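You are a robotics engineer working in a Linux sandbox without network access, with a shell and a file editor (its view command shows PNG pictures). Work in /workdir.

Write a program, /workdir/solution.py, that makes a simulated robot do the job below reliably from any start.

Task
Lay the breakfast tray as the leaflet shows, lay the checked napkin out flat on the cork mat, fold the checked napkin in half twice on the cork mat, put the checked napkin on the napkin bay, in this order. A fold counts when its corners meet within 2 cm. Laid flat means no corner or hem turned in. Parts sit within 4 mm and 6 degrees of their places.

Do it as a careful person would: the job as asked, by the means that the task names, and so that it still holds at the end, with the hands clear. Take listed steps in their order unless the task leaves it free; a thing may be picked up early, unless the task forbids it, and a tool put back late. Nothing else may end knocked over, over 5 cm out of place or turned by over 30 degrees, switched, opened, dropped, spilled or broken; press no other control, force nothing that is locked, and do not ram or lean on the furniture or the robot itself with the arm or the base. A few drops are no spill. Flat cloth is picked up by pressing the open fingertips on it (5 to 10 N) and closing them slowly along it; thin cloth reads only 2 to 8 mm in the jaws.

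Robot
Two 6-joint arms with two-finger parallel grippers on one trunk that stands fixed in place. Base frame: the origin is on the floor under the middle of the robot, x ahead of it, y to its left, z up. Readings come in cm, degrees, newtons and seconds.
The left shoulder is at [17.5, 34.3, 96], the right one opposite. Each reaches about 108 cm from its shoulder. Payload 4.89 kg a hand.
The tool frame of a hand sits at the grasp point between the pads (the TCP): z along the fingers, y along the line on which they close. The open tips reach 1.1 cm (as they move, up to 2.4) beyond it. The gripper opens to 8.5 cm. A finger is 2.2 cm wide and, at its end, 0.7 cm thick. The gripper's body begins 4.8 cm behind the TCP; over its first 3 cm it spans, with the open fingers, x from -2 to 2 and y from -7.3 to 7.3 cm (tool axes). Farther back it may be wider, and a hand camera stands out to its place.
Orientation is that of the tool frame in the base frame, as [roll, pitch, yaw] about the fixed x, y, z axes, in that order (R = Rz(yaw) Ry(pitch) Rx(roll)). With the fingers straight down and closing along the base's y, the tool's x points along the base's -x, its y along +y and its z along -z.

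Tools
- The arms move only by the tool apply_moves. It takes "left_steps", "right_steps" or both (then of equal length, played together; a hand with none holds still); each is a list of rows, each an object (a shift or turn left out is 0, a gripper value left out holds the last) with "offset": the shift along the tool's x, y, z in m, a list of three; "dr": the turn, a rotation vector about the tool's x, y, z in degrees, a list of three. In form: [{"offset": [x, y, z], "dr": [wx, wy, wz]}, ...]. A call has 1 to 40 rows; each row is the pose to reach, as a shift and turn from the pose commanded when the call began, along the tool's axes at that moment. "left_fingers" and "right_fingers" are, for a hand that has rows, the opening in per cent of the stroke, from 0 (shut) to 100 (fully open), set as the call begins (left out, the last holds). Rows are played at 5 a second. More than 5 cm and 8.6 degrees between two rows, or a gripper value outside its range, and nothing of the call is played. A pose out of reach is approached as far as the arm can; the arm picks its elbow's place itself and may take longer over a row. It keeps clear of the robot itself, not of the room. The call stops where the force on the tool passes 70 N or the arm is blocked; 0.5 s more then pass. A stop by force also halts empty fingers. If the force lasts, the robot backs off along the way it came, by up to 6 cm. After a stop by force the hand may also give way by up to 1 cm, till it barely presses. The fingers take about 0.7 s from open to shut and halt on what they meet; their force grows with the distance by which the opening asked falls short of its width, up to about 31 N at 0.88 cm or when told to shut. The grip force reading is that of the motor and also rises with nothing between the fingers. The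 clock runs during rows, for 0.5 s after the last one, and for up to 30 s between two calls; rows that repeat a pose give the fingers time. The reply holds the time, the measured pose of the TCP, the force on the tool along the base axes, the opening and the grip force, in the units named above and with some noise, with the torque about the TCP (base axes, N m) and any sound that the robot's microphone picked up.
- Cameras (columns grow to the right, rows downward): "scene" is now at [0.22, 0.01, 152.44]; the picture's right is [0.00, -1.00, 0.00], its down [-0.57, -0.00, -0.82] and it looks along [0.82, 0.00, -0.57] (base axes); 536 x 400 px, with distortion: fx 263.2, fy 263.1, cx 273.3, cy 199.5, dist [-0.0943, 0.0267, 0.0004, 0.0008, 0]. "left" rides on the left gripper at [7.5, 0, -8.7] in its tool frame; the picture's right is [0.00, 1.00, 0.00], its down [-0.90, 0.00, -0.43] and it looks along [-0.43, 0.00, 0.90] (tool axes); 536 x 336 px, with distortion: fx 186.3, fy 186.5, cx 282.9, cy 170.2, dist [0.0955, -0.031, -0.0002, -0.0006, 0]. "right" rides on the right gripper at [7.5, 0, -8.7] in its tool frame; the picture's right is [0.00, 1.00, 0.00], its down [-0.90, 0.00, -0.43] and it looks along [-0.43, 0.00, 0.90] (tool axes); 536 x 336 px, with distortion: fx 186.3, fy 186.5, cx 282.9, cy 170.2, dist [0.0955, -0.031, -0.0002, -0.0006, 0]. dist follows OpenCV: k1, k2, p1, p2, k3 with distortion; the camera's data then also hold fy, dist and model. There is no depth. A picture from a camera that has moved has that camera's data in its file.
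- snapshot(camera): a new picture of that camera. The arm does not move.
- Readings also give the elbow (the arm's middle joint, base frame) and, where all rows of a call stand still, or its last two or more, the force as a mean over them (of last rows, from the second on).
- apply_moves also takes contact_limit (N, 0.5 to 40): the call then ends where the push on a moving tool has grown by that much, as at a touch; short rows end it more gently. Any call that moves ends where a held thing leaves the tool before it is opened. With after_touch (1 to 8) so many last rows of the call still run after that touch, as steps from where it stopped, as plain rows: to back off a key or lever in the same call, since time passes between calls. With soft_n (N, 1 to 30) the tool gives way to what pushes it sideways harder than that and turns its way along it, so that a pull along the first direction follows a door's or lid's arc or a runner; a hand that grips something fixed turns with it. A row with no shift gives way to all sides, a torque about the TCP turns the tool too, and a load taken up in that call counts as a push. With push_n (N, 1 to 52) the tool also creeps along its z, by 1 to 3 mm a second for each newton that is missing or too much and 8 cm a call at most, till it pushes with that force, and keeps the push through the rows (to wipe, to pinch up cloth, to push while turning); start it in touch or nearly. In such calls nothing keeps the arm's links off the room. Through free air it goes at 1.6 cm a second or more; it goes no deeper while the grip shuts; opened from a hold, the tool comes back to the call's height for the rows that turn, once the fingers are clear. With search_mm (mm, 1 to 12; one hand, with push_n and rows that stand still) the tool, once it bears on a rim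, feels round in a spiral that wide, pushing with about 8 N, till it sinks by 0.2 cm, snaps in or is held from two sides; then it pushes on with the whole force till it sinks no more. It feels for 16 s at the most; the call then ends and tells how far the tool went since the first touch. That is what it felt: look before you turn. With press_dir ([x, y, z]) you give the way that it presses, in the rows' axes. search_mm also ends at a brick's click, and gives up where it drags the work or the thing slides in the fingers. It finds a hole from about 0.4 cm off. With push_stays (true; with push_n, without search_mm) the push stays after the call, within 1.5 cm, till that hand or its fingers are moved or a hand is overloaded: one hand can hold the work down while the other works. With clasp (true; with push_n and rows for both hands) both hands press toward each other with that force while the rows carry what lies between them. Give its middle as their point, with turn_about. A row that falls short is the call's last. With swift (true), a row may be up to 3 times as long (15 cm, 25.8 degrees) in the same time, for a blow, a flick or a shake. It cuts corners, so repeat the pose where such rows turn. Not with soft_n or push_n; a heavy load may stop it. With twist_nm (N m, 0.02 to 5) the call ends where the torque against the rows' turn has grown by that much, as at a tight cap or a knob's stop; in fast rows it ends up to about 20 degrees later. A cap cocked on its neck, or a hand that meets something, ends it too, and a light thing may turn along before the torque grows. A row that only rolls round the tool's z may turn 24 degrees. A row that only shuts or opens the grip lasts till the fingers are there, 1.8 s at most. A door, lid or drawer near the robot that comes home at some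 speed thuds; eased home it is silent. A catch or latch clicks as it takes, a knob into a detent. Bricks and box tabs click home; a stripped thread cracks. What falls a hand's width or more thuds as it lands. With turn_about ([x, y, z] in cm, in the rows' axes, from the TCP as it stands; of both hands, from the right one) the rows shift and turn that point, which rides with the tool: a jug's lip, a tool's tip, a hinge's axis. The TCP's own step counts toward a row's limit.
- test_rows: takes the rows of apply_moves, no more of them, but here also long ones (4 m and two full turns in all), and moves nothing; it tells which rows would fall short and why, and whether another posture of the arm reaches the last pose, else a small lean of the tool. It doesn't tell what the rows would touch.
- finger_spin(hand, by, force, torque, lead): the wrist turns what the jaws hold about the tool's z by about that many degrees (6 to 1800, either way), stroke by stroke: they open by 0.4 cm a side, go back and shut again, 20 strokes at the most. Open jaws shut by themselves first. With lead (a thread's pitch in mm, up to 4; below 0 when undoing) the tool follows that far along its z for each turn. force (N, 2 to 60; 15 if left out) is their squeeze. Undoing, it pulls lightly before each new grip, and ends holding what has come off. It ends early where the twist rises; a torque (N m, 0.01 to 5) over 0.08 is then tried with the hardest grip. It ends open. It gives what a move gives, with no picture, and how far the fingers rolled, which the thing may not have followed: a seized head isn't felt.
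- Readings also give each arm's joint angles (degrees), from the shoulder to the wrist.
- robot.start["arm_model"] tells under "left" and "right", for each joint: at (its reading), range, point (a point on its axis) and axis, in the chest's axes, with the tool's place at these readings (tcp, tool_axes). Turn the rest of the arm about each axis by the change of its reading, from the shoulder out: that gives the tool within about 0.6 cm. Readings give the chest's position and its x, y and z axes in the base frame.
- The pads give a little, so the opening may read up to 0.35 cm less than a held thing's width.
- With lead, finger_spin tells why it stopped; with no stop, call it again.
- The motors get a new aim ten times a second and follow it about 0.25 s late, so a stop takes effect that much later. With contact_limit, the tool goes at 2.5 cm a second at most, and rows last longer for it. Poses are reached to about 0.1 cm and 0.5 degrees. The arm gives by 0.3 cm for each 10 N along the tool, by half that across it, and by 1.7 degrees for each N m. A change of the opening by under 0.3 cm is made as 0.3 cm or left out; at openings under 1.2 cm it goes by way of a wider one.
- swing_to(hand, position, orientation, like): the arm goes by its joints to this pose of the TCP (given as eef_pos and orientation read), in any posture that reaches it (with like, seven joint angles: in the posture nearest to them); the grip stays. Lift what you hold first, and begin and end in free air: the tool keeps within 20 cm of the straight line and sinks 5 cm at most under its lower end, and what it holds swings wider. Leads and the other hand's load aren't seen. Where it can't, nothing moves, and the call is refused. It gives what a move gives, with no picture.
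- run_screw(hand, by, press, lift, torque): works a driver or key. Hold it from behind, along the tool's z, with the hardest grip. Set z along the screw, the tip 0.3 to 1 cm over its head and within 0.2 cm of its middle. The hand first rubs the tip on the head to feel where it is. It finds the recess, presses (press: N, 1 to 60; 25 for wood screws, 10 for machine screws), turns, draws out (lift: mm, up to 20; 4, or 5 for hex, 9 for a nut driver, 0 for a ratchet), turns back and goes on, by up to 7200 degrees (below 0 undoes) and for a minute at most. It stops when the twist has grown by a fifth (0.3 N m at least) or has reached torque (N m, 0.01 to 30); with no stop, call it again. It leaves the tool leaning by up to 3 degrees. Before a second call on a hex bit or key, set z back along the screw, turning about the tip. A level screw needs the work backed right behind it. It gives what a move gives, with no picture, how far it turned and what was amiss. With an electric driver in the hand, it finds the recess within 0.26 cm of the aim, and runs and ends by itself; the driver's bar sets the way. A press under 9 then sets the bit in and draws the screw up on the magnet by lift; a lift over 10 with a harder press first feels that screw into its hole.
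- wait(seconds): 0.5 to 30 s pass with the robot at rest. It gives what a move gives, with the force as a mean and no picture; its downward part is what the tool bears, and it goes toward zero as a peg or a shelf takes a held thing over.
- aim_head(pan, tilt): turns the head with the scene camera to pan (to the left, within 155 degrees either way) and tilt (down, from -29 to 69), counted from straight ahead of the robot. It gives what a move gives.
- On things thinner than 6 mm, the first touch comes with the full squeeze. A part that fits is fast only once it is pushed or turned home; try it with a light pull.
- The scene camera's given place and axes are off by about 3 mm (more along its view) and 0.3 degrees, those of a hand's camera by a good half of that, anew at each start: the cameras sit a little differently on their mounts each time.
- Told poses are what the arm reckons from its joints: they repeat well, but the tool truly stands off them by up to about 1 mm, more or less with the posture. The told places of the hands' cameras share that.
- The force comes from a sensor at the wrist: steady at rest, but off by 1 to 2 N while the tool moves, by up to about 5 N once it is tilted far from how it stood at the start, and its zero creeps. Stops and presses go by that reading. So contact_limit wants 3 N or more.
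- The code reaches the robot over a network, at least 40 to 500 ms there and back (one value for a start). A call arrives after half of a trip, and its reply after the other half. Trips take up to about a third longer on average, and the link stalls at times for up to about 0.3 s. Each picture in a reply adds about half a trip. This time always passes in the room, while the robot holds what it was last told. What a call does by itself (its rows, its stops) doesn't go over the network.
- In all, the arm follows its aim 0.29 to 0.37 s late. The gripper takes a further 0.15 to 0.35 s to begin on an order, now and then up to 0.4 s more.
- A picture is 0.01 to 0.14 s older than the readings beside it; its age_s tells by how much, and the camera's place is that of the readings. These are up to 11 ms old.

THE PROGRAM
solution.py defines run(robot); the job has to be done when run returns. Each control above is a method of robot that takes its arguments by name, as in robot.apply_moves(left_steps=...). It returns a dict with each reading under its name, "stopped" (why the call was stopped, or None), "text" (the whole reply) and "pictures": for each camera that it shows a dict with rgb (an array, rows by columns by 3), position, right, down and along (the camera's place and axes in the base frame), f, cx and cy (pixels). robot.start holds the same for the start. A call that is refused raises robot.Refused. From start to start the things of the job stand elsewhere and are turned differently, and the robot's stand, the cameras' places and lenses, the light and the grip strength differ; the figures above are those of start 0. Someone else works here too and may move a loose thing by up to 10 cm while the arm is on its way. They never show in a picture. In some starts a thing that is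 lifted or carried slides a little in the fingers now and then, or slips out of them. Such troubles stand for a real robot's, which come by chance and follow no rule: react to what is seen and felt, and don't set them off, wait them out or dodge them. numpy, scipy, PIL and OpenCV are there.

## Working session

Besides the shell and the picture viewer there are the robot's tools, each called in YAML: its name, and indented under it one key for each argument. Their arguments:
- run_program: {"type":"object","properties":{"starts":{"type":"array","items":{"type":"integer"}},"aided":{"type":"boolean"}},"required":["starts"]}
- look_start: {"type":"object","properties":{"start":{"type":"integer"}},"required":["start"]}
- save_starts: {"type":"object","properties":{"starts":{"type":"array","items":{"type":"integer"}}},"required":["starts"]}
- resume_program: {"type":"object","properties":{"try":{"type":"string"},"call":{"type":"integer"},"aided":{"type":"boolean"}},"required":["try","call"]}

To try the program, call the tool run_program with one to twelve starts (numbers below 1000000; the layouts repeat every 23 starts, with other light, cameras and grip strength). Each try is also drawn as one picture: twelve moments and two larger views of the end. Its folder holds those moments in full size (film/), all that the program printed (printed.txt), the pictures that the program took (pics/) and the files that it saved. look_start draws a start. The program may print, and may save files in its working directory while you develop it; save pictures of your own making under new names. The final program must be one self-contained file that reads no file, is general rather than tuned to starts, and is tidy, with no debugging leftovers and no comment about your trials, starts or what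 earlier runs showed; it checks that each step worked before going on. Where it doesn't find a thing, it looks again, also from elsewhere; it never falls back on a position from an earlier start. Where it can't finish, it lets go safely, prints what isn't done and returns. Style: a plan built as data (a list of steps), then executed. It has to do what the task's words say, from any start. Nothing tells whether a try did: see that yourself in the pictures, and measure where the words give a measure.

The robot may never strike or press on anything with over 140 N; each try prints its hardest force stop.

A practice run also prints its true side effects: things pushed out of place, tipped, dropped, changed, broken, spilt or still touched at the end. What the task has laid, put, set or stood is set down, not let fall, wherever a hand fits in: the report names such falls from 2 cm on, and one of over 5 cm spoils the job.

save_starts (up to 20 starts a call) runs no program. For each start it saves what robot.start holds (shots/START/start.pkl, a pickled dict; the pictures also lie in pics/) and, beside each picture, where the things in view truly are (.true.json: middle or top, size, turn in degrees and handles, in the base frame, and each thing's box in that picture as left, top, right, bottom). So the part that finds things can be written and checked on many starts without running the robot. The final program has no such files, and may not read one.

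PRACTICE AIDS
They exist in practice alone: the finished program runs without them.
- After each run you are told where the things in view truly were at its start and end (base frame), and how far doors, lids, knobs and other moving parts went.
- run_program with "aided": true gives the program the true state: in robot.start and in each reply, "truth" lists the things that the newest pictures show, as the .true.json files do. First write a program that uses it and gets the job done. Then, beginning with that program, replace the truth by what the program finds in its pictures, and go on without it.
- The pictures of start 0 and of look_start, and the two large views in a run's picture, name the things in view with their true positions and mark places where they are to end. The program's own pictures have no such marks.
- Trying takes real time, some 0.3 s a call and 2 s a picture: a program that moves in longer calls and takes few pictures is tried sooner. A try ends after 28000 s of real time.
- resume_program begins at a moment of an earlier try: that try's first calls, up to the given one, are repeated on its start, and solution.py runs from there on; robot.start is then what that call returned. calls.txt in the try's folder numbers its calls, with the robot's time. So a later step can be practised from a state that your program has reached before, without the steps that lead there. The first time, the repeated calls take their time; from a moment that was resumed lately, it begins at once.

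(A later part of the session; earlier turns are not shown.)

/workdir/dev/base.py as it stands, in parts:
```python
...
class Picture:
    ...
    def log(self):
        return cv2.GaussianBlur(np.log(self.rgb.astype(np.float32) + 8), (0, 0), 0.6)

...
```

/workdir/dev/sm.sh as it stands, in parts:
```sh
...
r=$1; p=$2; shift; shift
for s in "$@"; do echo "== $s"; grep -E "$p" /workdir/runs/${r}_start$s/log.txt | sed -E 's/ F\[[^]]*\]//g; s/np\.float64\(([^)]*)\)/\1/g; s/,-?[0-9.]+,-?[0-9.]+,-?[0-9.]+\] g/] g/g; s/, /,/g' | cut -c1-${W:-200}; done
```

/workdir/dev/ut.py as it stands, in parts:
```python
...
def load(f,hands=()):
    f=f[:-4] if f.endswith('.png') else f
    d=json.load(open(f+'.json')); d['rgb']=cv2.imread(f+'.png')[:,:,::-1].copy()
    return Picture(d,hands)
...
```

```bash
cd /workdir/runs; for s in 262 269 274 265 271; do echo == $s; awk '/DONE lay the napkin/{f=1} f{print} /STRIP/{if(f)exit}' 050_start$s/log.txt | sed -E 's/, /,/g' | cut -c1-330; done
```

```text
== 262
[736.8 c358] DONE lay the napkin out flat:  [[97.8,-24.6,74.7],[97.8,5.4,75.2],[66.7,5.7,74.1],[67.0,-25.6,74.1]] 0.98
[742.2 c361] SEE planar 43.7 3d 43.7 962 0.3 [-0.7 -0.1 -0.  -0.1] [-0.3  0.3  0.5 -0.1] [66.6  5.4] [ 66.5 -25.6]:  [[97.8,-24.6,74.7],[97.8,5.4,75.2],[66.7,5.7,74.1],[67.0,-25.6,74.1]] 0.98
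[748.5 c364] line [81.93,2.55] [0.44,0.0]
[748.5 c365] line [82.06,-22.05] [0.18,0.0]
[752.6 c367] pushed: l [82.4,3.6,76.4,-89.7,0.1,0.0] F[-1.3,0.2,7.4] g3.41/0.8 | r [82.3,-23.0,76.4,90.5,0.1,0.2] F[-1.0,0.9,7.8] g3.43/0.4 [[97.8,-24.6,74.7],[97.8,5.4,75.2],[66.7,5.7,74.1],[67.0,-25.6,74.1]] 0.98
[756.0 c368] shut: l [82.4,3.5,76.5,-89.7,0.2,0.1] F[0.7,-1.5,6.6] g0.19/36.5 | r [82.3,-23.0,76.5,90.3,0.2,-0.2] F[0.6,1.3,7.8] g0.19/37.2 [[96.4,-25.1,74.1],[96.3,5.6,75.2],[68.8,6.1,74.1],[68.5,-25.4,74.1]] 0.9
[757.0 c369] pinched: l [82.3,3.5,77.6,-89.7,-0.0,-0.0] F[0.6,-0.3,0.1] g0.19/36.6 | r [82.3,-23.0,77.6,90.4,-0.1,-0.1] F[-0.7,0.7,0.2] g0.19/36.4 [[96.3,-25.1,74.1],[96.3,5.6,75.2],[69.0,6.3,74.1],[68.4,-25.2,74.1]] 0.89
[766.0 c372] laid: l [78.9,5.3,77.8,-90.2,-21.2,0.1] F[0.9,-1.1,0.1] g0.19/36.8 | r [78.9,-21.2,77.7,90.3,-21.0,-0.4] F[-1.0,0.8,0.4] g0.19/36.9 [[64.3,-23.4,74.1],[64.6,8.1,74.1],[66.1,8.6,74.3],[64.1,-22.8,74.1]] 0.48
[769.6 c374] DONE fold the napkin in half:  [[64.3,-23.4,74.1],[64.6,8.1,74.1],[66.1,8.5,74.3],[64.1,-22.8,74.1]] 0.51
[777.4 c378] SEE planar 32.0 3d 32.0 487 -4.2 [ 0.2 -0.   0.7 -0.7] [ 0.6  0.6  0.2 -0. ] [64.4  8.4] [ 64.3 -23.4]:  [[64.3,-23.4,74.1],[64.6,8.1,74.1],[66.1,8.5,74.3],[64.1,-22.8,74.1]] 0.51
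[777.4 c378] STRIP:  [[64.3,-23.4,74.1],[64.6,8.1,74.1],[66.1,8.5,74.3],[64.1,-22.8,74.1]] 0.51
== 269
[373.3 c180] DONE lay the napkin out flat:  [[98.2,-25.4,74.4],[97.5,5.2,75.0],[66.3,4.3,74.1],[67.7,-26.8,75.1]] 0.98
[378.7 c183] SEE planar 43.7 3d 43.7 960 1.7 [-0.1  0.  -0.2 -0.6] [-0.3  0.4  0.6  0.2] [66.2  4. ] [ 67.1 -26.9]:  [[98.2,-25.4,74.4],[97.5,5.2,75.0],[66.3,4.3,74.1],[67.7,-26.8,75.1]] 0.98
[385.3 c186] line [81.71,1.49] [0.43,0.01]
[385.3 c187] line [82.44,-23.1] [0.21,0.01]
[389.9 c189] pushed: l [82.2,2.5,76.4,-88.5,-0.0,0.2] F[-1.9,0.3,8.6] g3.4/1.3 | r [82.7,-24.1,76.4,91.4,0.0,-0.1] F[-0.6,0.3,5.7] g3.44/0.0 [[98.2,-25.4,74.4],[97.5,5.1,75.0],[66.3,4.3,74.1],[67.7,-26.8,75.1]] 0.98
[396.5 c190] shut: l [82.1,2.5,76.5,-88.4,-0.0,0.3] F[0.6,0.8,6.2] g0.2/37.2 | r [82.7,-24.1,76.5,91.4,0.3,-0.3] F[0.3,0.3,7.6] g0.2/11.0 [[96.7,-25.7,74.5],[96.1,5.1,75.0],[68.1,4.5,74.1],[69.3,-26.9,75.0]] 0.9
[397.5 c191] pinched: l [82.1,2.5,77.4,-88.4,-0.4,0.3] F[-0.2,0.5,-0.5] g0.2/36.6 | r [82.7,-24.1,77.6,91.4,0.0,-0.2] F[-0.8,1.1,0.7] g0.2/11.1 [[96.8,-25.6,74.5],[96.0,5.1,75.0],[68.3,4.6,74.1],[69.1,-26.8,75.0]] 0.9
[406.9 c194] laid: l [79.0,5.3,77.7,-90.3,-21.1,0.2] F[-0.4,1.4,-1.1] g0.2/37.3 | r [79.1,-21.2,77.8,90.3,-21.2,-0.0] F[-0.1,0.4,1.4] g0.2/11.4 [[64.3,-23.5,74.1],[63.8,7.8,74.1],[65.5,8.3,74.2],[64.6,-23.0,75.2]] 0.49
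[410.6 c196] DONE fold the napkin in half:  [[64.3,-23.5,74.1],[63.7,7.8,74.1],[65.5,8.3,74.2],[64.6,-23.0,75.2]] 0.51
[418.6 c200] SEE planar 31.8 3d 31.8 483 -2.5 [-0.1 -0.5  0.8 -0.5] [0.2 0.5 0.4 0.1] [63.9  8.1] [ 64.1 -23.8]:  [[64.3,-23.5,74.1],[63.7,7.8,74.1],[65.5,8.3,74.2],[64.6,-23.0,75.2]] 0.51
[418.6 c200] STRIP:  [[64.3,-23.5,74.1],[63.7,7.8,74.1],[65.5,8.3,74.2],[64.6,-23.0,75.2]] 0.51
== 274
[362.9 c189] DONE lay the napkin out flat:  [[97.2,-35.3,74.8],[66.0,-34.2,74.1],[67.1,-2.8,74.2],[98.0,-5.6,74.1]] 0.98
[368.3 c192] SEE planar 44.3 3d 44.3 964 -3.0 [-0.4  0.3 -0.1 -0.6] [ 0.3  0.3  0.1 -0.5] [67. -3.] [ 66. -34.]:  [[97.2,-35.3,74.8],[66.0,-34.2,74.1],[67.1,-2.8,74.2],[98.0,-5.6,74.1]] 0.98
[374.4 c195] line [82.67,-7.16] [0.1,-0.01]
[374.4 c196] line [81.38,-31.73] [0.61,-0.03]
[378.5 c198] pushed: l [82.9,-6.2,76.4,-93.3,0.2,-0.3] F[-0.5,0.7,8.1] g3.43/1.2 | r [81.9,-32.8,76.4,87.1,-0.2,-0.3] F[-0.2,0.3,7.6] g3.43/0.3 [[97.2,-35.3,74.8],[66.0,-34.2,74.1],[67.1,-2.8,74.2],[98.0,-5.6,74.1]] 0.98
[385.0 c199] shut: l [82.9,-6.2,76.5,-93.3,0.1,-0.3] F[-0.1,0.6,7.0] g0.21/7.5 | r [82.0,-32.8,76.5,86.6,-0.0,-0.1] F[1.3,-0.2,7.3] g0.21/38.1 [[95.9,-35.5,74.7],[67.6,-34.3,74.1],[68.8,-2.7,74.2],[96.5,-5.3,74.1]] 0.9
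[385.9 c200] pinched: l [82.9,-6.2,77.5,-93.3,-0.0,-0.3] F[0.3,0.3,-0.3] g0.21/7.1 | r [81.9,-32.8,77.6,86.6,-0.3,0.0] F[0.1,-0.1,0.1] g0.21/37.3 [[96.0,-35.4,74.7],[67.6,-34.2,74.1],[68.6,-2.8,74.2],[96.5,-5.3,74.1]] 0.9
[395.2 c203] laid: l [78.8,0.0,77.7,-90.0,-15.2,0.1] F[0.0,-0.1,0.3] g0.21/6.9 | r [78.8,-26.6,77.7,89.9,-15.1,0.1] F[0.7,-0.2,0.4] g0.16/38.5 [[64.1,-28.7,74.1],[63.9,-28.4,74.3],[64.3,3.0,75.2],[65.2,1.6,74.7]] 0.48
[398.8 c205] DONE fold the napkin in half:  [[64.1,-28.7,74.1],[63.9,-28.4,74.3],[64.3,3.0,75.2],[65.2,1.6,74.7]] 0.5
[406.5 c209] SEE planar 31.7 3d 31.7 487 -0.8 [ 0.  -0.2  0.3 -0.5] [-0.2  0.1  0.2 -0.2] [64.2  2.7] [ 64.  -28.7]:  [[64.1,-28.7,74.1],[63.9,-28.4,74.3],[64.3,3.0,75.2],[65.2,1.6,74.7]] 0.5
[406.5 c209] STRIP:  [[64.1,-28.7,74.1],[63.9,-28.4,74.3],[64.3,3.0,75.2],[65.2,1.6,74.7]] 0.5
== 265
[415.9 c213] DONE lay the napkin out flat:  [[99.5,1.2,74.9],[96.4,-28.0,75.0],[66.2,-27.6,74.8],[68.9,2.8,74.1]] 0.98
[421.3 c216] SEE planar 44.0 3d 44.0 959 -3.8 [-0.4 -0.2  0.2 -0.5] [-0.2  0.8  0.4  0.1] [68.5  3.8] [ 65.8 -27.4]:  [[99.5,1.2,74.9],[96.4,-28.0,75.0],[66.2,-27.6,74.8],[68.9,2.8,74.1]] 0.98
[427.5 c219] line [83.44,-0.46] [0.19,-0.01]
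[427.5 c220] line [81.8,-25.01] [0.17,-0.01]
[431.8 c222] pushed: l [83.8,0.5,76.4,-93.7,-0.0,0.0] F[-0.8,-0.5,8.6] g3.48/0.2 | r [82.0,-26.0,76.4,85.8,-0.1,-0.1] F[-1.1,0.0,7.3] g3.4/0.5 [[99.5,1.2,74.9],[96.4,-28.0,75.0],[66.2,-27.6,74.8],[68.9,2.8,74.1]] 0.98
[437.0 c223] shut: l [83.8,0.4,76.4,-93.7,0.5,0.2] F[0.5,-0.8,7.2] g0.2/20.5 | r [82.0,-26.0,76.5,85.8,0.0,0.1] F[-1.2,0.1,7.4] g0.2/21.0 [[98.0,1.7,74.9],[94.9,-28.1,74.8],[67.8,-27.9,74.8],[70.4,2.7,74.1]] 0.89
[437.9 c224] pinched: l [83.8,0.5,77.4,-93.7,0.2,0.1] F[-0.2,-1.5,-0.3] g0.2/20.9 | r [81.9,-26.0,77.6,85.8,-0.1,0.2] F[-0.2,-0.2,-0.5] g0.2/20.8 [[98.0,1.6,74.9],[94.9,-28.1,74.8],[67.7,-27.8,74.8],[70.3,2.7,74.1]] 0.89
[447.3 c227] laid: l [79.0,5.4,77.7,-90.0,-21.3,-0.2] F[-0.7,-1.8,1.5] g0.2/21.0 | r [79.0,-21.2,77.7,90.1,-21.0,-0.5] F[0.3,0.6,-0.9] g0.2/20.2 [[63.8,7.5,74.1],[63.9,-23.6,74.1],[64.2,-24.1,74.9],[64.5,6.5,74.4]] 0.5
[450.9 c229] DONE fold the napkin in half:  [[63.8,7.5,74.1],[63.9,-23.6,74.1],[64.2,-24.1,74.9],[64.5,6.5,74.4]] 0.51
[458.8 c233] SEE planar 31.6 3d 31.6 482 0.3 [ 0.4 -0.4  0.2 -0.7] [-0.1  0.1 -0.   0.2] [64.   7.8] [ 64.1 -23.6]:  [[63.8,7.5,74.1],[63.9,-23.6,74.1],[64.2,-24.1,74.9],[64.5,6.5,74.4]] 0.51
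[458.8 c233] STRIP:  [[63.8,7.5,74.1],[63.9,-23.6,74.1],[64.2,-24.1,74.9],[64.5,6.5,74.4]] 0.51
== 271
[473.7 c226] DONE lay the napkin out flat:  [[98.4,-14.9,74.1],[96.3,14.3,74.8],[65.9,14.4,74.1],[67.1,-17.0,74.1]] 0.99
[479.0 c229] SEE planar 43.8 3d 43.8 959 2.4 [-0.9 -0.   0.1 -0. ] [0.5 0.3 0.5 0.1] [65.9 14.1] [ 66.9 -17. ]:  [[98.4,-14.9,74.1],[96.3,14.3,74.8],[65.9,14.4,74.1],[67.1,-17.0,74.1]] 0.99
[485.4 c232] line [81.32,11.71] [0.27,0.01]
[485.4 c233] line [82.35,-12.87] [0.01,0.0]
[489.3 c235] pushed: l [81.6,12.7,76.5,-87.7,0.1,-0.1] F[-1.8,-0.1,8.7] g3.38/0.9 | r [82.5,-13.8,76.5,92.2,0.0,-0.1] F[-1.1,0.0,6.7] g3.34/0.9 [[98.4,-14.9,74.1],[96.3,14.3,74.8],[65.9,14.4,74.1],[67.1,-17.0,74.1]] 0.99
[496.0 c236] shut: l [81.6,12.7,76.5,-87.7,0.5,0.1] F[0.4,-0.6,6.8] g0.23/6.2 | r [82.5,-13.8,76.6,92.2,0.2,-0.3] F[1.5,-0.2,5.5] g0.15/42.9 [[96.9,-15.4,74.1],[94.8,14.7,74.8],[67.4,14.5,74.1],[68.6,-16.9,74.1]] 0.9
[497.0 c237] pinched: l [81.6,12.7,77.5,-87.7,0.3,0.0] F[-0.1,-0.4,-0.1] g0.19/6.3 | r [82.5,-13.8,77.7,92.2,0.0,-0.3] F[-0.1,0.3,0.5] g0.15/42.6 [[96.7,-15.5,74.1],[94.8,14.6,74.8],[67.3,14.6,74.1],[68.5,-16.8,74.1]] 0.9
[506.6 c240] laid: l [79.2,12.3,77.6,-90.0,-26.8,0.3] F[-0.8,0.3,0.2] g0.19/6.0 | r [79.2,-14.4,77.7,89.8,-27.0,0.0] F[0.4,-0.1,0.6] g0.15/42.9 [[63.9,-16.7,74.1],[64.0,14.5,74.1],[64.0,14.5,74.8],[64.0,-16.8,74.1]] 0.49
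[510.2 c242] DONE fold the napkin in half:  [[63.9,-16.7,74.1],[64.0,14.5,74.1],[64.0,14.5,74.8],[64.0,-16.8,74.1]] 0.5
[518.2 c246] SEE planar 31.3 3d 31.3 482 0.0 [ 0.1 -0.5  0.2 -0.5] [0.1 0.2 0.2 0.1] [64.1 14.5] [ 64.1 -16.8]:  [[63.9,-16.7,74.1],[64.0,14.5,74.1],[64.0,14.5,74.8],[64.0,-16.8,74.1]] 0.5
[518.2 c246] STRIP:  [[63.9,-16.7,74.1],[64.0,14.5,74.1],[64.0,14.5,74.8],[64.0,-16.8,74.1]] 0.5
```

```bash
cd /workdir/dev; cat > f1.py <<'E'
import sys,re,json,glob,numpy as np
def C(l): return np.array(json.loads(re.findall(r'\[\[.*\]\]',l)[-1]))
def H(l,h):
    m=re.search(h+r' (\[[^\]]*\]) F(\[[^\]]*\]) g([\d.]+)/([\d.]+)',l)
    return (np.array(json.loads(m.group(1))),np.array(json.loads(m.group(2))),float(m.group(3)),float(m.group(4))) if m else None
for d in sorted(sum([glob.glob(f'/workdir/runs/{r}_start*') for r in sys.argv[1:]],[])):
    try: L=open(d+'/log.txt').read().split('\n')
    except: continue
    for i,l in enumerate(L):
        if '] line ' in l and '] pushed' in L[i+1] and '] line ' in L[i-1]:
            P,S,Q=L[i+1:i+4]; st=next((x for x in L[i:] if 'STRIP' in x),None); see=next((x for x in L[i:] if 'SEE' in x),'')
            if not st or 'pinched' not in Q: continue
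            c0,c1,c2=C(P),C(Q),C(st)
            for h,sg in (('l',1),('r',-1)):
                if not H(P,h): continue
                idx=np.argsort(-sg*c0[:,1])[:2]; n,f=sorted(idx,key=lambda k:c0[k,0])
                q,F,_,_=H(P,h); q2,F2,g,gf=H(S,h)
                oth=[k for k in range(4) if k not in idx]; n2,f2=sorted(oth,key=lambda k:c0[k,0])
                u=np.array([np.cos(np.radians(q[3]+90*sg)),np.sin(np.radians(q[3]+90*sg))])
                a,b=(q[:2]-c0[n,:2])@u,(c0[f,:2]-q[:2])@u
                a1,b1=(q2[:2]-c1[n,:2])@u,(c1[f,:2]-q2[:2])@u
                ex=re.search(r'\d+ (-?[\d.]+) \[([^\]]*)\]',see)
                print(d[-12:].replace('start',''),h,f"near {a:.1f} z{c0[n,2]-74:.1f} far {b:.1f} z{c0[f,2]-74:.1f} | drawn {a-a1:.1f} {b-b1:.1f} | lean {q[4]:.0f},{q[5]:.0f} F {F[0]:4.1f},{F[2]:.1f} {F2[0]:4.1f} g {g} {gf:4.1f} | miss {c2[n,0]-c2[f,0]:4.1f},{c2[n,1]-c2[f,1]:4.1f} z{c2[n,2]-74:.1f} | grain",ex and ex.group(1),ex and ex.group(2).split()[2 if h=='l' else 0],ex and ex.group(2).split()[0 if h=='l' else 2])
E
python3 f1.py 049 050 | sort -t'|' -k4.6,4.11n
```

```text
049_235 r near 15.7 z0.1 far 14.5 z0.7 | drawn 1.8 1.8 | lean 0,-0 F -2.1,8.1 -1.5 g 0.24 11.6 | miss -1.3,-0.5 z0.4 | grain 0.2 -0. -0.
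050_274 l near 16.0 z0.2 far 15.0 z0.1 | drawn 1.5 1.5 | lean 0,-0 F -0.5,8.1 -0.1 g 0.21  7.5 | miss -0.9, 1.4 z1.2 | grain -0.8 0.3 0.
049_243 r near 15.6 z0.1 far 15.4 z1.1 | drawn 1.0 1.6 | lean 0,-0 F -0.8,8.3  0.2 g 0.2 25.9 | miss -0.5, 0.2 z0.2 | grain -3.6 0. 0.5
049_233 l near 16.0 z0.1 far 15.2 z0.1 | drawn 1.5 1.2 | lean 0,-0 F -0.9,8.1 -1.3 g 0.2 28.1 | miss -0.4, 0.2 z0.2 | grain 0.1 0.2 0.2
049_233 r near 16.0 z0.1 far 15.2 z1.2 | drawn 1.7 1.4 | lean -0,-0 F -1.7,7.9 -0.6 g 0.2 27.2 | miss -0.3,-0.2 z0.9 | grain 0.1 0.2 0.2
050_262 r near 15.3 z0.1 far 15.5 z0.7 | drawn 1.4 1.5 | lean 0,0 F -1.0,7.8  0.6 g 0.19 37.2 | miss -0.2, 0.6 z0.1 | grain -4.2 0.2 0.7
050_264 l near 15.8 z0.1 far 15.4 z0.4 | drawn 1.7 1.5 | lean 0,0 F -1.5,8.8  0.8 g 0.2 32.5 | miss -0.2, 0.2 z0.9 | grain -0.3 0.5 -0.1
050_274 r near 15.8 z0.1 far 15.4 z0.8 | drawn 1.5 1.3 | lean -0,-0 F -0.2,7.6  1.3 g 0.21 38.1 | miss -0.2, 0.3 z0.3 | grain -0.8 0. 0.3
049_230 l near 15.9 z0.1 far 15.4 z1.2 | drawn 1.6 1.4 | lean 0,0 F -1.4,8.4 -1.1 g 0.19 22.9 | miss -0.1,-0.1 z0.6 | grain 0.0 0. 0.
049_232 l near 15.7 z0.1 far 15.7 z1.0 | drawn 1.4 1.6 | lean 0,0 F  0.0,6.4  1.6 g 0.2 24.5 | miss -0.1, 0.1 z0.5 | grain -0.8 0.4 -0.1
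049_234 r near 16.1 z0.1 far 15.0 z1.6 | drawn 1.7 1.5 | lean 0,-0 F -1.3,9.6 -0.8 g 0.15 41.9 | miss -0.1,-0.2 z0.1 | grain 0.2 0.3 0.4
049_248 l near 15.5 z0.1 far 15.0 z0.1 | drawn 1.6 1.5 | lean 0,0 F -1.3,7.2  1.4 g 0.21  9.5 | miss -0.1,-0.2 z0.9 | grain 0.8 0.6 -0.3
049_249 l near 15.5 z0.1 far 15.7 z0.1 | drawn 1.4 1.5 | lean 0,-0 F -1.1,7.2  1.0 g 0.2 33.2 | miss -0.1,-0.7 z0.1 | grain -0.3 0.4 0.2
050_263 l near 15.9 z0.2 far 15.2 z1.4 | drawn 1.6 1.4 | lean 0,0 F -3.3,9.2 -1.9 g 0.17 44.5 | miss -0.1,-0.7 z0.8 | grain -0.3 -0.1 -0.3
049_235 l near 15.4 z0.1 far 15.6 z0.3 | drawn 1.3 1.5 | lean 0,0 F -1.3,7.9  0.5 g 0.2 43.7 | miss  0.0, 0.0 z0.1 | grain 0.2 -0. -0.
049_237 l near 15.7 z0.1 far 15.4 z1.6 | drawn 1.5 1.6 | lean 0,0 F -0.3,8.0  1.2 g 0.2 29.5 | miss  0.0,-0.3 z0.4 | grain -0.9 0.3 0.2
049_249 r near 15.8 z0.1 far 14.4 z1.1 | drawn 1.6 1.6 | lean 0,0 F -0.2,6.7  1.2 g 0.15 34.1 | miss  0.0, 0.1 z0.2 | grain -0.3 0.2 0.4
050_263 r near 15.5 z0.2 far 15.5 z0.6 | drawn 1.4 1.4 | lean 0,-0 F -1.8,8.2 -1.0 g 0.17 44.5 | miss  0.0,-0.1 z0.7 | grain -0.3 -0.3 -0.1
050_271 l near 15.6 z0.1 far 14.8 z0.8 | drawn 1.4 1.5 | lean 0,-0 F -1.8,8.7  0.4 g 0.23  6.2 | miss  0.0, 0.0 z0.8 | grain 0.0 0.2 0.1
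049_231 l near 15.7 z0.1 far 15.4 z1.3 | drawn 1.5 1.6 | lean 0,-0 F -1.3,8.2 -1.4 g 0.19 38.0 | miss  0.1,-0.3 z0.5 | grain -0.2 0.2 -0.1
049_235 l near 15.8 z0.1 far 15.4 z1.2 | drawn 1.5 1.6 | lean -0,0 F -1.2,7.3 -0.7 g 0.17 43.9 | miss  0.1, 0.1 z0.4 | grain 0.6 0. 0.2
049_235 r near 15.6 z0.1 far 15.6 z1.0 | drawn 1.6 1.5 | lean 0,-0 F -1.8,7.6  0.8 g 0.17 43.3 | miss  0.1, 0.2 z0.2 | grain 0.6 0.2 0.
049_248 l near 15.4 z0.1 far 15.2 z0.1 | drawn 1.5 1.2 | lean 0,-0 F -0.8,7.5  0.7 g 0.21 22.6 | miss  0.1,-0.1 z0.5 | grain 0.2 0.2 0.
049_248 r near 15.9 z0.1 far 15.0 z1.8 | drawn 1.5 1.5 | lean 0,0 F -1.3,7.0  0.3 g 0.21 23.8 | miss  0.1, 0.1 z0.7 | grain 0.2 0. 0.2
050_259 l near 15.8 z0.1 far 14.4 z0.8 | drawn 2.1 1.4 | lean 0,-6 F -1.3,7.7  0.8 g 0.21 27.7 | miss  0.1, 0.1 z0.7 | grain -1.4 0.3 0.
050_259 r near 15.5 z0.1 far 15.2 z1.1 | drawn 1.5 1.2 | lean 0,0 F -1.2,7.2 -1.0 g 0.21  7.5 | miss  0.1, 0.0 z0.2 | grain -1.4 0. 0.3
050_264 r near 15.3 z0.1 far 15.4 z0.4 | drawn 1.6 1.4 | lean 0,-0 F  0.8,6.9  0.2 g 0.2 10.2 | miss  0.1, 0.0 z0.2 | grain -0.3 -0.1 0.5
050_271 r near 15.5 z0.1 far 15.8 z0.1 | drawn 1.4 1.7 | lean 0,-0 F -1.1,6.7  1.5 g 0.15 42.9 | miss  0.1,-0.1 z0.1 | grain 0.0 0.1 0.2
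050_275 l near 15.7 z0.1 far 15.4 z1.4 | drawn 1.5 1.7 | lean 0,0 F -0.6,8.0 -0.5 g 0.15 40.9 | miss  0.1,-0.1 z0.4 | grain 0.2 0.1 0.3
049_230 r near 15.7 z0.1 far 14.8 z1.2 | drawn 1.6 1.1 | lean 0,0 F -0.5,7.7 -1.5 g 0.19 22.8 | miss  0.2, 0.2 z0.2 | grain 0.0 0. 0.
049_237 r near 15.6 z0.1 far 15.2 z1.2 | drawn 1.6 1.3 | lean 0,-0 F -1.5,7.5 -0.1 g 0.16 30.1 | miss  0.2, 0.0 z0.2 | grain -0.9 0.2 0.3
050_261 l near 15.6 z0.1 far 15.3 z1.2 | drawn 1.5 1.6 | lean 0,0 F -1.8,8.4  0.4 g 0.2 31.8 | miss  0.2,-0.4 z0.3 | grain 0.2 0.1 0.1
050_261 r near 15.4 z0.5 far 15.7 z0.1 | drawn 1.4 1.6 | lean 0,-0 F -0.7,8.1 -0.4 g 0.2 31.5 | miss  0.2, 0.9 z0.7 | grain 0.2 0.1 0.1
049_231 r near 15.4 z0.7 far 15.3 z0.1 | drawn 1.6 1.2 | lean 0,-0 F -2.1,8.2 -1.7 g 0.15 37.8 | miss  0.3, 0.2 z0.8 | grain -0.2 -0.1 0.2
049_232 r near 15.3 z0.1 far 15.5 z0.3 | drawn 1.2 1.3 | lean 0,0 F -0.7,7.4  0.6 g 0.23  3.9 | miss  0.3, 0.2 z0.2 | grain -0.8 -0.1 0.4
050_265 r near 15.6 z0.8 far 14.5 z1.0 | drawn 1.5 1.5 | lean -0,-0 F -1.1,7.3 -1.2 g 0.2 21.0 | miss  0.3,-0.5 z0.9 | grain 0.3 0.4 0.2
050_268 l near 15.8 z0.1 far 15.3 z1.3 | drawn 1.6 1.5 | lean 0,-8 F -0.4,7.2  0.0 g 0.24  4.3 | miss  0.3,-0.2 z0.5 | grain 0.6 0.2 0.2
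050_268 r near 15.2 z1.4 far 14.6 z1.2 | drawn 1.5 1.3 | lean -0,0 F -1.0,8.8  1.7 g 0.21 24.8 | miss  0.3, 0.5 z1.6 | grain 0.6 0.2 0.2
050_269 r near 15.1 z1.1 far 15.5 z0.4 | drawn 1.4 1.4 | lean 0,-0 F -0.6,5.7  0.3 g 0.2 11.0 | miss  0.3, 0.5 z1.2 | grain -2.5 -0.1 0.8
050_275 r near 14.9 z0.1 far 15.0 z1.2 | drawn 1.6 1.1 | lean 0,0 F -1.5,9.4  0.9 g 0.15 40.5 | miss  0.6, 0.1 z0.2 | grain 0.2 0.3 0.1
049_248 r near 15.2 z0.5 far 15.2 z0.5 | drawn 1.6 1.4 | lean 0,-0 F -1.3,7.3 -1.2 g 0.21 24.2 | miss  0.7, 0.5 z0.7 | grain 0.8 -0.3 0.6
050_265 l near 15.0 z0.1 far 15.6 z0.9 | drawn 1.4 1.5 | lean -0,0 F -0.8,8.6  0.5 g 0.2 20.5 | miss  0.7,-1.0 z0.4 | grain 0.3 0.2 0.4
049_234 l near 14.8 z1.0 far 15.5 z0.8 | drawn 1.3 1.4 | lean 0,0 F  0.0,8.7 -0.2 g 0.15 42.1 | miss  0.9,-1.2 z1.1 | grain 0.2 0.4 0.3
050_262 l near 15.7 z0.1 far 15.4 z1.2 | drawn 2.3 1.5 | lean 0,0 F -1.3,7.4  0.7 g 0.19 36.5 | miss  1.5, 0.4 z0.3 | grain -4.2 0.7 0.2
049_243 l near 15.4 z0.1 far 14.8 z1.7 | drawn 2.3 1.4 | lean 0,0 F -1.5,8.5  0.6 g 0.2 25.7 | miss  1.7, 0.0 z0.5 | grain -3.6 0.5 0.
050_269 l near 15.8 z0.1 far 15.4 z1.0 | drawn 2.1 1.4 | lean -0,0 F -1.9,8.6  0.6 g 0.2 37.2 | miss  1.8, 0.5 z0.2 | grain -2.5 0.8 -0.1
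```

```bash
cd /workdir/runs; awk '/DONE feel/{f=1} f{print}' 050_start267/log.txt | grep -E 'survey|quad|corner|combed|TROUBLE|laid|taut' | sed -E 's/, /,/g; s/ F\[[^]]*\]//g; s/np\.float64\(([^)]*)\)/\1/g' | cut -c1-230 | head -120
```

```text
[197.2 c99] survey 254:  [[73.4,-9.7,74.1],[84.7,-15.5,74.2],[92.5,-10.3,74.1],[70.7,-0.6,74.1]] 0.26
[245.4 c125] taut: l [57.0,5.9,108.6,-50.0,0.1,-0.1] g0.28/23.0 | r [57.1,-24.0,108.7,50.0,0.0,-0.3] g0.2/22.6 [[55.5,14.7,92.2],[57.4,0.9,95.9],[57.1,-24.2,106.2],[58.5,2.4,98.5]] 0.17
[251.2 c126] laid 29.1: l [96.2,4.5,77.9,-50.0,12.9,-14.9] g0.28/22.8 | r [96.1,-24.4,77.6,50.1,2.4,3.2] g0.2/22.6 [[83.4,14.1,74.1],[89.1,1.8,74.1],[96.1,-24.5,75.1],[92.5,2.6,74.1]] 0.29
[261.2 c132] survey 329:  [[83.4,14.1,74.1],[89.0,1.8,74.1],[97.2,-25.3,74.1],[92.5,2.6,74.1]] 0.33
[298.9 c150] taut: l [57.0,5.6,108.6,-49.9,-0.1,-0.2] g0.28/22.8 | r [57.0,-23.5,108.6,49.8,0.1,0.1] g0.2/22.6 [[56.9,13.5,92.5],[55.5,2.6,96.3],[56.8,-23.8,106.0],[57.0,1.7,98.2]] 0.18
[304.7 c151] laid 28.2: l [96.3,4.4,78.0,-50.1,13.0,-15.0] g0.28/22.4 | r [96.1,-23.6,77.5,50.1,2.6,2.8] g0.2/22.9 [[83.4,14.3,74.3],[88.2,1.9,74.1],[96.0,-23.9,74.8],[91.6,1.5,74.1]] 0.29
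[313.4 c156] survey 334:  [[83.3,14.3,74.3],[88.1,1.9,74.1],[96.6,-25.4,74.1],[91.5,1.5,74.0]] 0.33
[351.7 c174] taut: l [56.9,5.0,108.6,-50.0,-0.0,-0.1] g0.28/23.1 | r [56.9,-23.1,108.6,50.1,0.2,0.2] g0.16/22.9 [[53.0,15.2,92.9],[55.1,2.7,96.0],[56.6,-23.6,106.6],[55.9,2.0,97.7]] 0.16
[356.7 c175] laid 27.4: l [96.3,4.6,78.0,-50.0,12.7,-15.0] g0.28/22.7 | r [96.1,-22.9,77.5,49.9,2.3,2.9] g0.16/22.2 [[84.2,15.2,74.4],[87.9,3.2,74.1],[95.9,-23.3,75.5],[89.9,2.2,74.1]] 0.29
[368.3 c181] survey 329:  [[84.1,15.2,74.4],[88.1,3.3,74.1],[96.1,-25.2,74.1],[90.1,2.3,74.0]] 0.33
[405.9 c199] taut: l [57.0,2.5,108.7,-50.2,-0.1,-0.3] g0.2/22.7 | r [57.0,-20.4,108.7,49.6,0.2,0.4] g0.2/22.7 [[57.0,-20.1,106.1],[51.8,-12.4,81.1],[51.8,4.1,78.8],[57.1,2.5,106.8]] 0.13
[410.8 c200] laid 22.1: l [96.2,2.3,77.9,-49.9,14.1,-16.3] g0.2/22.6 | r [96.2,-19.8,77.6,50.2,3.5,4.2] g0.2/22.3 [[96.3,-19.3,75.0],[68.5,-17.6,74.6],[68.1,4.7,75.6],[96.7,1.8,76.1]] 0.8
[420.7 c206] survey 826:  [[96.2,-18.7,75.9],[68.5,-17.7,74.6],[68.1,4.6,75.6],[97.8,2.5,74.8]] 0.81
[499.6 c240] taut: l [56.9,6.8,108.6,-50.2,-0.2,0.2] g0.28/23.3 | r [57.0,-24.7,108.6,50.2,0.3,0.0] g0.16/22.8 [[55.3,1.9,99.6],[58.9,1.6,95.4],[56.5,-25.4,107.9],[57.7,-7.4,86.4]] 0.14
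[504.8 c241] laid 30.7: l [96.4,4.4,77.9,-49.9,13.1,-15.5] g0.28/22.6 | r [96.1,-26.2,77.5,50.0,1.1,1.4] g0.16/22.2 [[90.3,0.3,74.3],[88.5,0.7,74.2],[95.6,-26.9,76.8],[76.5,-9.2,74.8]] 0.5
[514.6 c246] survey 582:  [[89.9,0.9,74.4],[88.3,1.2,74.2],[99.7,-25.8,76.5],[76.4,-9.3,74.8]] 0.55
[568.9 c269] taut: l [57.0,4.2,108.7,-50.0,-0.1,0.0] g0.2/22.5 | r [56.9,-22.1,108.6,-130.3,0.1,0.0] g0.2/22.8 [[55.2,8.8,82.0],[55.4,-19.9,80.2],[58.5,-21.6,108.6],[56.2,5.3,105.3]] 0.15
[574.8 c270] laid 25.5: l [96.3,3.5,78.0,-49.9,13.0,-15.2] g0.2/23.1 | r [96.3,-21.5,77.7,-129.8,2.6,2.7] g0.2/22.6 [[70.3,6.3,74.1],[70.9,-25.2,74.1],[97.7,-20.9,77.9],[96.4,3.7,74.3]] 0.86
[587.1 c276] survey 939:  [[70.3,6.3,74.1],[70.8,-25.1,74.1],[100.3,-24.7,74.1],[100.5,5.1,74.1]] 0.92
[587.1 c276] quad [[100.65,5.29],[69.58,6.55],[70.52,-25.26],[100.92,-23.76]] [29.05,31.09,31.82,30.44] [0.16,0.61,0.51,-0.57] 0.36
[617.3 c287] taut: l [56.9,5.0,108.6,-49.9,0.2,0.1] g0.2/4.9 | r [57.0,-23.0,108.7,50.0,0.2,0.2] g0.2/22.9 [[57.4,4.5,106.9],[56.8,-22.9,106.1],[56.0,-24.6,78.4],[54.9,5.5,78.4]] 0.12
[622.5 c288] laid 27.3: l [96.3,4.3,77.8,-50.1,12.8,-15.1] g0.2/4.7 | r [96.2,-23.0,77.6,50.0,2.3,2.8] g0.2/22.7 [[97.1,3.4,76.4],[96.1,-22.8,74.9],[66.8,-23.6,75.0],[68.8,7.2,74.5]] 0.95
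[632.6 c294] survey 987:  [[99.4,4.6,74.6],[96.1,-23.3,75.3],[66.9,-23.6,75.0],[68.8,7.2,74.5]] 0.97
[632.6 c294] quad [[99.48,5.43],[68.52,7.31],[66.91,-24.36],[98.53,-25.65]] [31.09,31.02,31.71,31.65] [0.19,0.35,0.37,1.68] 0.26
[639.4 c297] corner 0 [2.62,0.45,2.31] [100.1   7.7]:  [[99.4,4.6,74.6],[96.1,-23.3,75.3],[66.9,-23.6,75.0],[68.8,7.2,74.5]] 0.97
[647.3 c300] combed 2.3: l [95.1,7.5,77.0,-0.7,18.6,-7.1] g0.0/18.1 [[99.3,6.9,74.3],[97.0,-21.8,75.3],[68.0,-23.0,75.0],[68.4,7.4,74.4]] 0.96
[651.8 c304] corner 0 [0.98,0.47,0.17] [99.7  7.8]:  [[99.3,6.8,74.4],[97.0,-21.8,75.3],[68.0,-23.0,75.0],[68.4,7.4,74.4]] 0.96
[655.6 c306] corner 1 [0.53,0.22,0.33] [68.2  7.7]:  [[99.3,6.8,74.4],[97.0,-21.8,75.3],[68.0,-23.0,75.0],[68.4,7.4,74.4]] 0.96
[659.2 c308] corner 3 [1.96,0.19,1.14] [ 99.3 -24. ]:  [[99.3,6.8,74.4],[97.0,-21.8,75.3],[68.0,-23.0,75.0],[68.4,7.4,74.4]] 0.96
[665.9 c311] combed 2.0: r [99.5,-23.4,76.9,42.6,11.8,2.3] g0.0/18.5 [[100.4,5.5,74.4],[100.3,-25.1,74.6],[69.0,-24.1,75.0],[69.4,6.6,74.5]] 1.0
[669.5 c315] corner 3 [1.05,0.24,0.24] [102.9 -27.4]:  [[102.7,3.2,74.4],[101.7,-26.1,76.0],[71.4,-26.5,75.0],[71.7,4.2,74.5]] 0.98
[673.3 c317] corner 2 None None:  [[102.7,3.2,74.4],[101.7,-26.0,76.0],[71.4,-26.5,75.0],[71.7,4.2,74.5]] 0.98
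[676.0 c319] survey 978:  [[102.7,3.2,74.4],[101.7,-26.0,76.0],[71.4,-26.5,75.0],[71.7,4.2,74.5]] 0.98
[701.3 c330] taut: l [56.8,4.5,108.7,-50.0,0.3,-0.2] g0.2/23.0 | r [57.1,-22.6,108.6,49.9,0.0,-0.0] g0.16/22.6 [[58.4,5.6,78.6],[57.4,-22.4,79.5],[56.9,-22.9,107.0],[56.9,4.4,107.0]] 0.13
[706.2 c331] laid 26.3: l [96.2,4.3,77.7,-49.9,12.7,-15.2] g0.2/22.5 | r [96.2,-22.0,77.6,50.1,2.7,2.9] g0.16/22.8 [[67.3,5.3,74.1],[68.1,-25.6,74.1],[96.1,-22.2,76.0],[96.6,3.7,76.3]] 0.95
[716.0 c337] survey 977:  [[67.3,5.3,74.1],[68.1,-25.6,74.1],[98.9,-24.0,74.5],[97.3,4.4,75.2]] 0.97
[716.0 c337] quad [[98.75,5.79],[66.92,5.82],[67.84,-25.83],[98.1,-25.25]] [31.05,31.83,31.66,30.26] [1.38,0.7,0.55,-0.03] 0.38
[722.7 c340] corner 0 [2.06,0.65,0.21] [98.8  6. ]:  [[67.3,5.3,74.1],[68.1,-25.6,74.1],[98.9,-24.0,74.5],[97.3,4.4,75.2]] 0.97
[730.0 c343] combed 2.1: l [98.8,5.8,77.0,-46.0,22.0,-8.5] g0.0/18.9 [[68.6,6.6,74.1],[69.1,-24.2,74.1],[100.0,-23.0,74.6],[99.5,6.6,74.0]] 0.99
[733.5 c347] corner 0 [1.17,0.8,0.19] [102.5   9.3]:  [[71.1,9.0,74.1],[71.2,-21.8,74.1],[102.2,-21.1,74.6],[101.7,8.3,74.2]] 0.98
[740.1 c350] combed 1.2: l [102.1,9.3,77.1,-45.8,30.2,-10.4] g0.0/17.4 [[72.3,10.2,74.1],[72.5,-20.6,74.1],[103.4,-19.8,74.5],[103.2,10.0,74.2]] 0.97
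[743.8 c354] corner 0 [0.93,0.82,0.14] [106.2  12.6]:  [[74.9,12.7,74.1],[74.6,-18.1,74.1],[105.6,-17.9,74.6],[105.6,11.5,74.3]] 0.97
[747.7 c356] corner 1 None None:  [[74.9,12.7,74.1],[74.6,-18.1,74.1],[105.6,-17.9,74.6],[105.6,11.5,74.3]] 0.97
[753.2 c359] survey 957:  [[74.9,12.7,74.1],[74.6,-18.1,74.1],[105.6,-17.9,74.6],[105.6,11.5,74.3]] 0.97
[782.2 c370] taut: l [56.9,5.2,108.6,-50.2,0.2,-0.1] g0.2/5.0 | r [56.9,-23.0,108.6,50.0,0.2,-0.2] g0.2/22.6 [[56.9,5.2,106.7],[56.9,-23.0,106.2],[58.0,-26.0,78.5],[58.2,3.7,77.2]] 0.12
[787.6 c371] laid 27.5: l [96.2,4.5,77.9,-50.0,12.9,-15.3] g0.2/4.7 | r [96.3,-22.7,77.6,50.1,2.4,3.3] g0.2/22.5 [[96.6,4.0,76.1],[96.4,-22.5,75.1],[67.2,-23.9,74.1],[70.0,6.4,74.8]] 0.94
[797.6 c377] survey 978:  [[100.0,4.7,74.8],[96.5,-23.2,75.4],[67.2,-23.9,74.1],[70.0,6.4,74.8]] 0.96
[797.6 c377] quad [[100.03,4.88],[69.23,7.27],[67.08,-24.51],[98.58,-25.69]] [30.6,30.9,31.85,31.52] [-0.57,0.92,0.65,1.66] 0.28
[804.1 c380] corner 0 [3.88,2.34,2.38] [102.8   7.5]:  [[100.0,4.7,74.8],[96.5,-23.2,75.4],[67.2,-23.9,74.1],[70.0,6.4,74.8]] 0.96
[812.2 c383] combed 3.9: l [102.4,7.4,77.0,-48.7,30.1,-10.9] g0.0/13.0 [[100.1,4.8,74.8],[96.5,-23.2,75.4],[67.2,-23.9,74.1],[70.0,6.4,74.8]] 0.96
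[816.0 c387] corner 0 [3.74,2.3,2.41] [102.8   7.5]:  [[100.1,4.8,74.8],[96.5,-23.2,75.4],[67.2,-23.9,74.1],[70.0,6.4,74.8]] 0.96
[824.5 c390] combed 3.7: l [102.4,7.6,77.0,-48.3,30.3,-10.5] g0.0/12.6 [[100.1,4.8,74.8],[96.5,-23.2,75.4],[67.2,-23.9,74.1],[70.0,6.4,74.8]] 0.96
[828.4 c394] corner 0 [3.78,2.3,2.4] [102.8   7.5]:  [[100.1,4.8,74.8],[96.5,-23.2,75.4],[67.2,-23.9,74.1],[70.0,6.4,74.8]] 0.96
[836.4 c397] survey 978:  [[100.1,4.8,74.8],[96.5,-23.2,75.4],[67.2,-23.9,74.1],[70.0,6.4,74.8]] 0.96
[865.1 c408] taut: l [56.9,4.7,108.6,-49.9,0.2,0.1] g0.2/23.2 | r [57.0,-22.9,108.6,50.2,-0.3,0.3] g0.2/4.3 [[59.3,8.5,79.4],[57.0,-19.2,78.6],[56.9,-23.1,106.7],[56.8,4.7,107.2]] 0.12
[870.0 c409] laid 26.7: l [96.2,4.4,77.8,-49.9,12.6,-15.0] g0.2/23.0 | r [96.4,-22.4,77.9,49.7,2.9,2.8] g0.2/4.1 [[68.0,7.0,74.1],[68.7,-23.7,74.1],[96.4,-22.5,76.0],[96.5,4.1,76.4]] 0.94
[873.5 c411] TROUBLE lay the napkin out flat the napkin does not come to lie flat
[883.4 c416] survey 976:  [[68.0,7.0,74.1],[68.7,-23.7,74.1],[99.3,-23.9,75.0],[98.1,5.2,74.8]] 0.97
[883.4 c416] quad [[98.89,6.59],[67.66,7.42],[68.4,-24.33],[99.3,-24.22]] [30.82,31.24,31.76,30.9] [0.98,0.54,0.73,-0.34] 0.4
[890.7 c419] corner 0 [1.92,0.77,0.26] [99.5  6.8]:  [[68.0,7.0,74.1],[68.7,-23.7,74.1],[99.3,-23.9,75.0],[98.1,5.2,74.8]] 0.97
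[898.6 c422] combed 1.9: l [99.4,6.7,77.0,-45.8,22.7,-8.3] g0.0/18.3 [[69.3,8.2,74.1],[69.7,-22.5,74.1],[100.5,-22.9,74.5],[100.2,7.4,74.1]] 0.97
```

```bash
cd /workdir/runs; for d in 049_start* 050_start*; do echo -n "$d: "; grep -E 'sits boiled|stance boiled' $d/log.txt | cut -c1-150 | tr '\n' ' '; python3 - $d <<'E'
import json,sys
T=json.load(open(sys.argv[1]+'/truths.json')); e=[t for x in T for t in (x['truth'] or []) if t['name']=='boiled egg']
print(e[0].get('tilt'),e[-1].get('tilt'),e[-1]['centre'])
E
done; python3 -c "
import json
T=json.load(open('/workdir/runs/050_start271/truths.json')); print([t for t in T[-1]['truth']])"; ls /workdir/runs/050_start271
```

```text
049_start230: [189.3 c93]   sits boiled egg 0.56 [0.02, -0.02, 0.0, 0.0, 0.0] [90.7, 32.5, 79.9] 2 0 2 [90.7, 32.5, 79.9]
049_start231: [227.2 c116]   sits boiled egg 0.48 [0.0, -0.04, 0.0, 0.0, 0.0] [90.6, 27.4, 79.9] 0 0 0 [90.6, 27.4, 79.9]
049_start232: [182.4 c93]   sits boiled egg 0.6 [-0.0, -0.02, 0.0, 0.0, 0.0] [90.5, 32.5, 79.9] 1 0 1 [90.5, 32.5, 79.9]
049_start233: [246.5 c124]   sits boiled egg 0.58 [0.04, -0.02, 0.0, 0.0, 0.0] [90.7, 22.5, 79.9] 0 0 0 [90.7, 22.5, 79.9]
049_start234: [200.9 c93]   sits boiled egg 0.56 [-0.1, 0.06, 0.0, 0.0, 0.0] [90.7, 27.6, 79.7] 1 0 1 [90.7, 27.6, 79.7]
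049_start235: [261.8 c132]   sits boiled egg 0 [0.0, 0.0, 0.0, 0.0, 0.0] [90.7, 32.5, 79.9] 2 [271.2 c138]   stance boiled egg 0.57 [90.58, 32.57, 77.2, 0.0, 0.0] 0.59 [89.77, 32.87, 76.75, 6.03, 18.93] [90.7, 32.5, 79.9] 2 0 2 [90.7, 32.5, 79.9]
049_start236: [192.1 c93]   sits boiled egg 0.57 [-0.06, 0.04, 0.0, 0.0, 0.0] [95.6, 27.5, 79.9] 0 0 0 [95.6, 27.5, 79.9]
049_start237: [251.5 c124]   sits boiled egg 0.55 [0.04, -0.06, 0.0, 0.0, 0.0] [90.7, 22.5, 79.9] 2 0 2 [90.7, 22.5, 79.9]
049_start243: [180.3 c93]   sits boiled egg 0.55 [0.02, 0.06, 0.0, 0.0, 0.0] [90.6, 37.6, 79.9] 0 0 0 [90.6, 37.6, 79.9]
049_start245: [177.3 c93]   sits boiled egg 0.56 [0.04, -0.02, 0.0, 0.0, 0.0] [95.7, 27.5, 79.9] 0 0 0 [95.7, 27.5, 79.9]
049_start248: [304.2 c161]   sits boiled egg 0.57 [0.0, 0.02, 0.0, 0.0, 0.0] [90.8, 42.5, 79.9] 1 0 1 [90.8, 42.5, 79.9]
049_start249: [241.7 c128]   sits boiled egg 0.57 [-0.0, 0.0, 0.0, 0.0, 0.0] [90.7, 22.5, 79.9] 1 0 1 [90.7, 22.5, 79.9]
050_start259: [279.3 c138]   sits boiled egg 0.61 [-0.1, 0.06, 0.0, 0.0, 0.0] [95.6, 27.4, 79.9] 2 0 2 [95.6, 27.4, 79.9]
050_start261: [200.1 c93]   sits boiled egg 0.58 [0.06, 0.02, 0.0, 0.0, 0.0] [90.7, 27.6, 79.9] 2 0 2 [90.7, 27.6, 79.9]
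050_start262: [595.5 c291]   sits boiled egg 0.54 [0.0, -0.06, 0.0, 0.0, 0.0] [90.7, 32.5, 79.9] 2 0 2 [90.7, 32.5, 79.9]
050_start263: [199.0 c98]   sits boiled egg 0.34 [0.0, 0.02, 0.0, 0.0, 0.0] [90.7, 32.5, 79.9] 1 [209.1 c104]   stance boiled egg 0.47 [90.72, 32.43, 76.96, 0.0, 0.0] 0.51 [89.73, 32.3, 76.44, -2.77, 22.53] [90.7, 32.5, 79.9] 1 0 1 [90.7, 32.5, 79.9]
050_start264: [186.5 c93]   sits boiled egg 0.44 [0.04, 0.0, 0.0, 0.0, 0.0] [90.6, 27.5, 79.9] 2 0 2 [90.6, 27.5, 79.9]
050_start265: [184.1 c93]   sits boiled egg 0.59 [-0.02, -0.02, 0.0, 0.0, 0.0] [90.7, 27.6, 79.9] 1 0 1 [90.7, 27.6, 79.9]
050_start267: [182.2 c93]   sits boiled egg 0.57 [-0.02, -0.04, 0.0, 0.0, 0.0] [90.7, 32.5, 79.9] 1 0 1 [90.7, 32.5, 79.9]
050_start268: [178.7 c93]   sits boiled egg 0.52 [0.02, 0.02, 0.0, 0.0, 0.0] [95.7, 27.5, 79.9] 2 0 2 [95.7, 27.5, 79.9]
050_start269: [188.5 c93]   sits boiled egg 0.37 [0.06, 0.04, 0.0, 0.0, 0.0] [90.7, 32.5, 79.9] 2 [198.9 c99]   stance boiled egg 0.47 [90.63, 32.45, 77.37, 0.0, 0.0] 0.5 [89.8, 32.11, 76.84, -7.32, 19.58] [90.7, 32.5, 79.9] 2 0 2 [90.7, 32.5, 79.9]
050_start271: [318.7 c156]   sits boiled egg 0 [0.0, 0.0, 0.0, 0.0, 0.0] [90.8, 42.5, 79.6] 2 [328.6 c162]   stance boiled egg 0.59 [90.63, 42.51, 77.16, 0.0, 0.0] 0.6 [91.12, 42.06, 77.13, -10.27, -10.98] [90.8, 42.5, 79.6] 2 0 2 [90.8, 42.5, 79.6]
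050_start274: [176.2 c93]   sits boiled egg 0.57 [0.06, 0.0, 0.0, 0.0, 0.0] [90.7, 22.5, 79.9] 1 0 1 [90.7, 22.5, 79.9]
050_start275: [215.8 c93]   sits boiled egg 0.59 [-0.02, -0.04, 0.0, 0.0, 0.0] [90.6, 37.6, 79.9] 1 0 1 [90.6, 37.6, 79.9]
[{'name': 'juice glass', 'centre': [99.2, 42.3, 78.4], 'size': [5.6, 5.5, 7.5], 'yaw': -27.0, 'tilt': 0, 'foot_top_z': [74.6, 82.1]}, {'name': 'salt shaker', 'centre': [99.6, 32.3, 77.8], 'size': [3.0, 3.0, 6.5], 'yaw': -11.0, 'tilt': 0, 'foot_top_z': [74.6, 81.1]}, {'name': 'marmalade pot', 'centre': [91.1, 32.4, 76.8], 'size': [4.8, 4.8, 4.4], 'yaw': -17.0, 'tilt': 0, 'foot_top_z': [74.6, 79.0]}, {'name': 'egg cup', 'centre': [90.8, 42.5, 76.5], 'size': [4.7, 4.7, 3.8], 'yaw': -2.0, 'tilt': 0, 'foot_top_z': [74.6, 78.4]}, {'name': 'marmalade pot lid', 'centre': [91.2, 32.4, 79.8], 'size': [4.9, 4.9, 2.9], 'yaw': -13.0, 'tilt': 0, 'foot_top_z': [78.4, 81.3]}, {'name': 'boiled egg', 'centre': [90.8, 42.5, 79.6], 'size': [4.3, 4.3, 5.6], 'yaw': -8.0, 'tilt': 2, 'foot_top_z': [76.8, 82.5]}, {'name': 'checked napkin', 'centre': [76.1, 38.0, 74.9], 'corners': [[69.2, 46.1, 74.7], [68.2, 30.1, 74.8], [83.4, 29.4, 75.4], [84.4, 45.0, 75.7]], 'top_z': 76.4, 'own_corners': [[69.1, 45.8, 75.2], [69.2, 46.0, 75.2], [69.2, 46.1, 74.7], [69.2, 45.6, 75.2]], 'lies_open': 0.26}, {'name': 'cork mat', 'top': [85.0, 3.0, 74.0], 'size': [43.0, 43.0], 'yaw': -90.0}, {'name': 'napkin bay', 'top': [76.6, 37.5, 74.6], 'size': [19.6, 19.6], 'yaw': -90.0}, {'name': 'breakfast tray', 'centre': [85.0, 37.5, 74.9], 'size': [21.0, 38.0, 1.8], 'yaw': -90.0, 'tilt': 0, 'foot_top_z': [74.0, 75.8]}, {'name': 'crockery tray', 'centre': [85.5, 57.6, 75.0], 'size': [14.0, 36.0, 2.0], 'yaw': -87.0, 'tilt': 0, 'foot_top_z': [74.0, 76.0]}, {'name': 'breakfast leaflet',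 'centre': [120.2, 35.3, 87.3], 'size': [42.0, 19.3, 26.5], 'yaw': -94.0, 'tilt': 0, 'foot_top_z': [74.0, 100.5]}]
calls.txt
film
film.png
log.txt
pics
printed.txt
solution.py
truths.json
```

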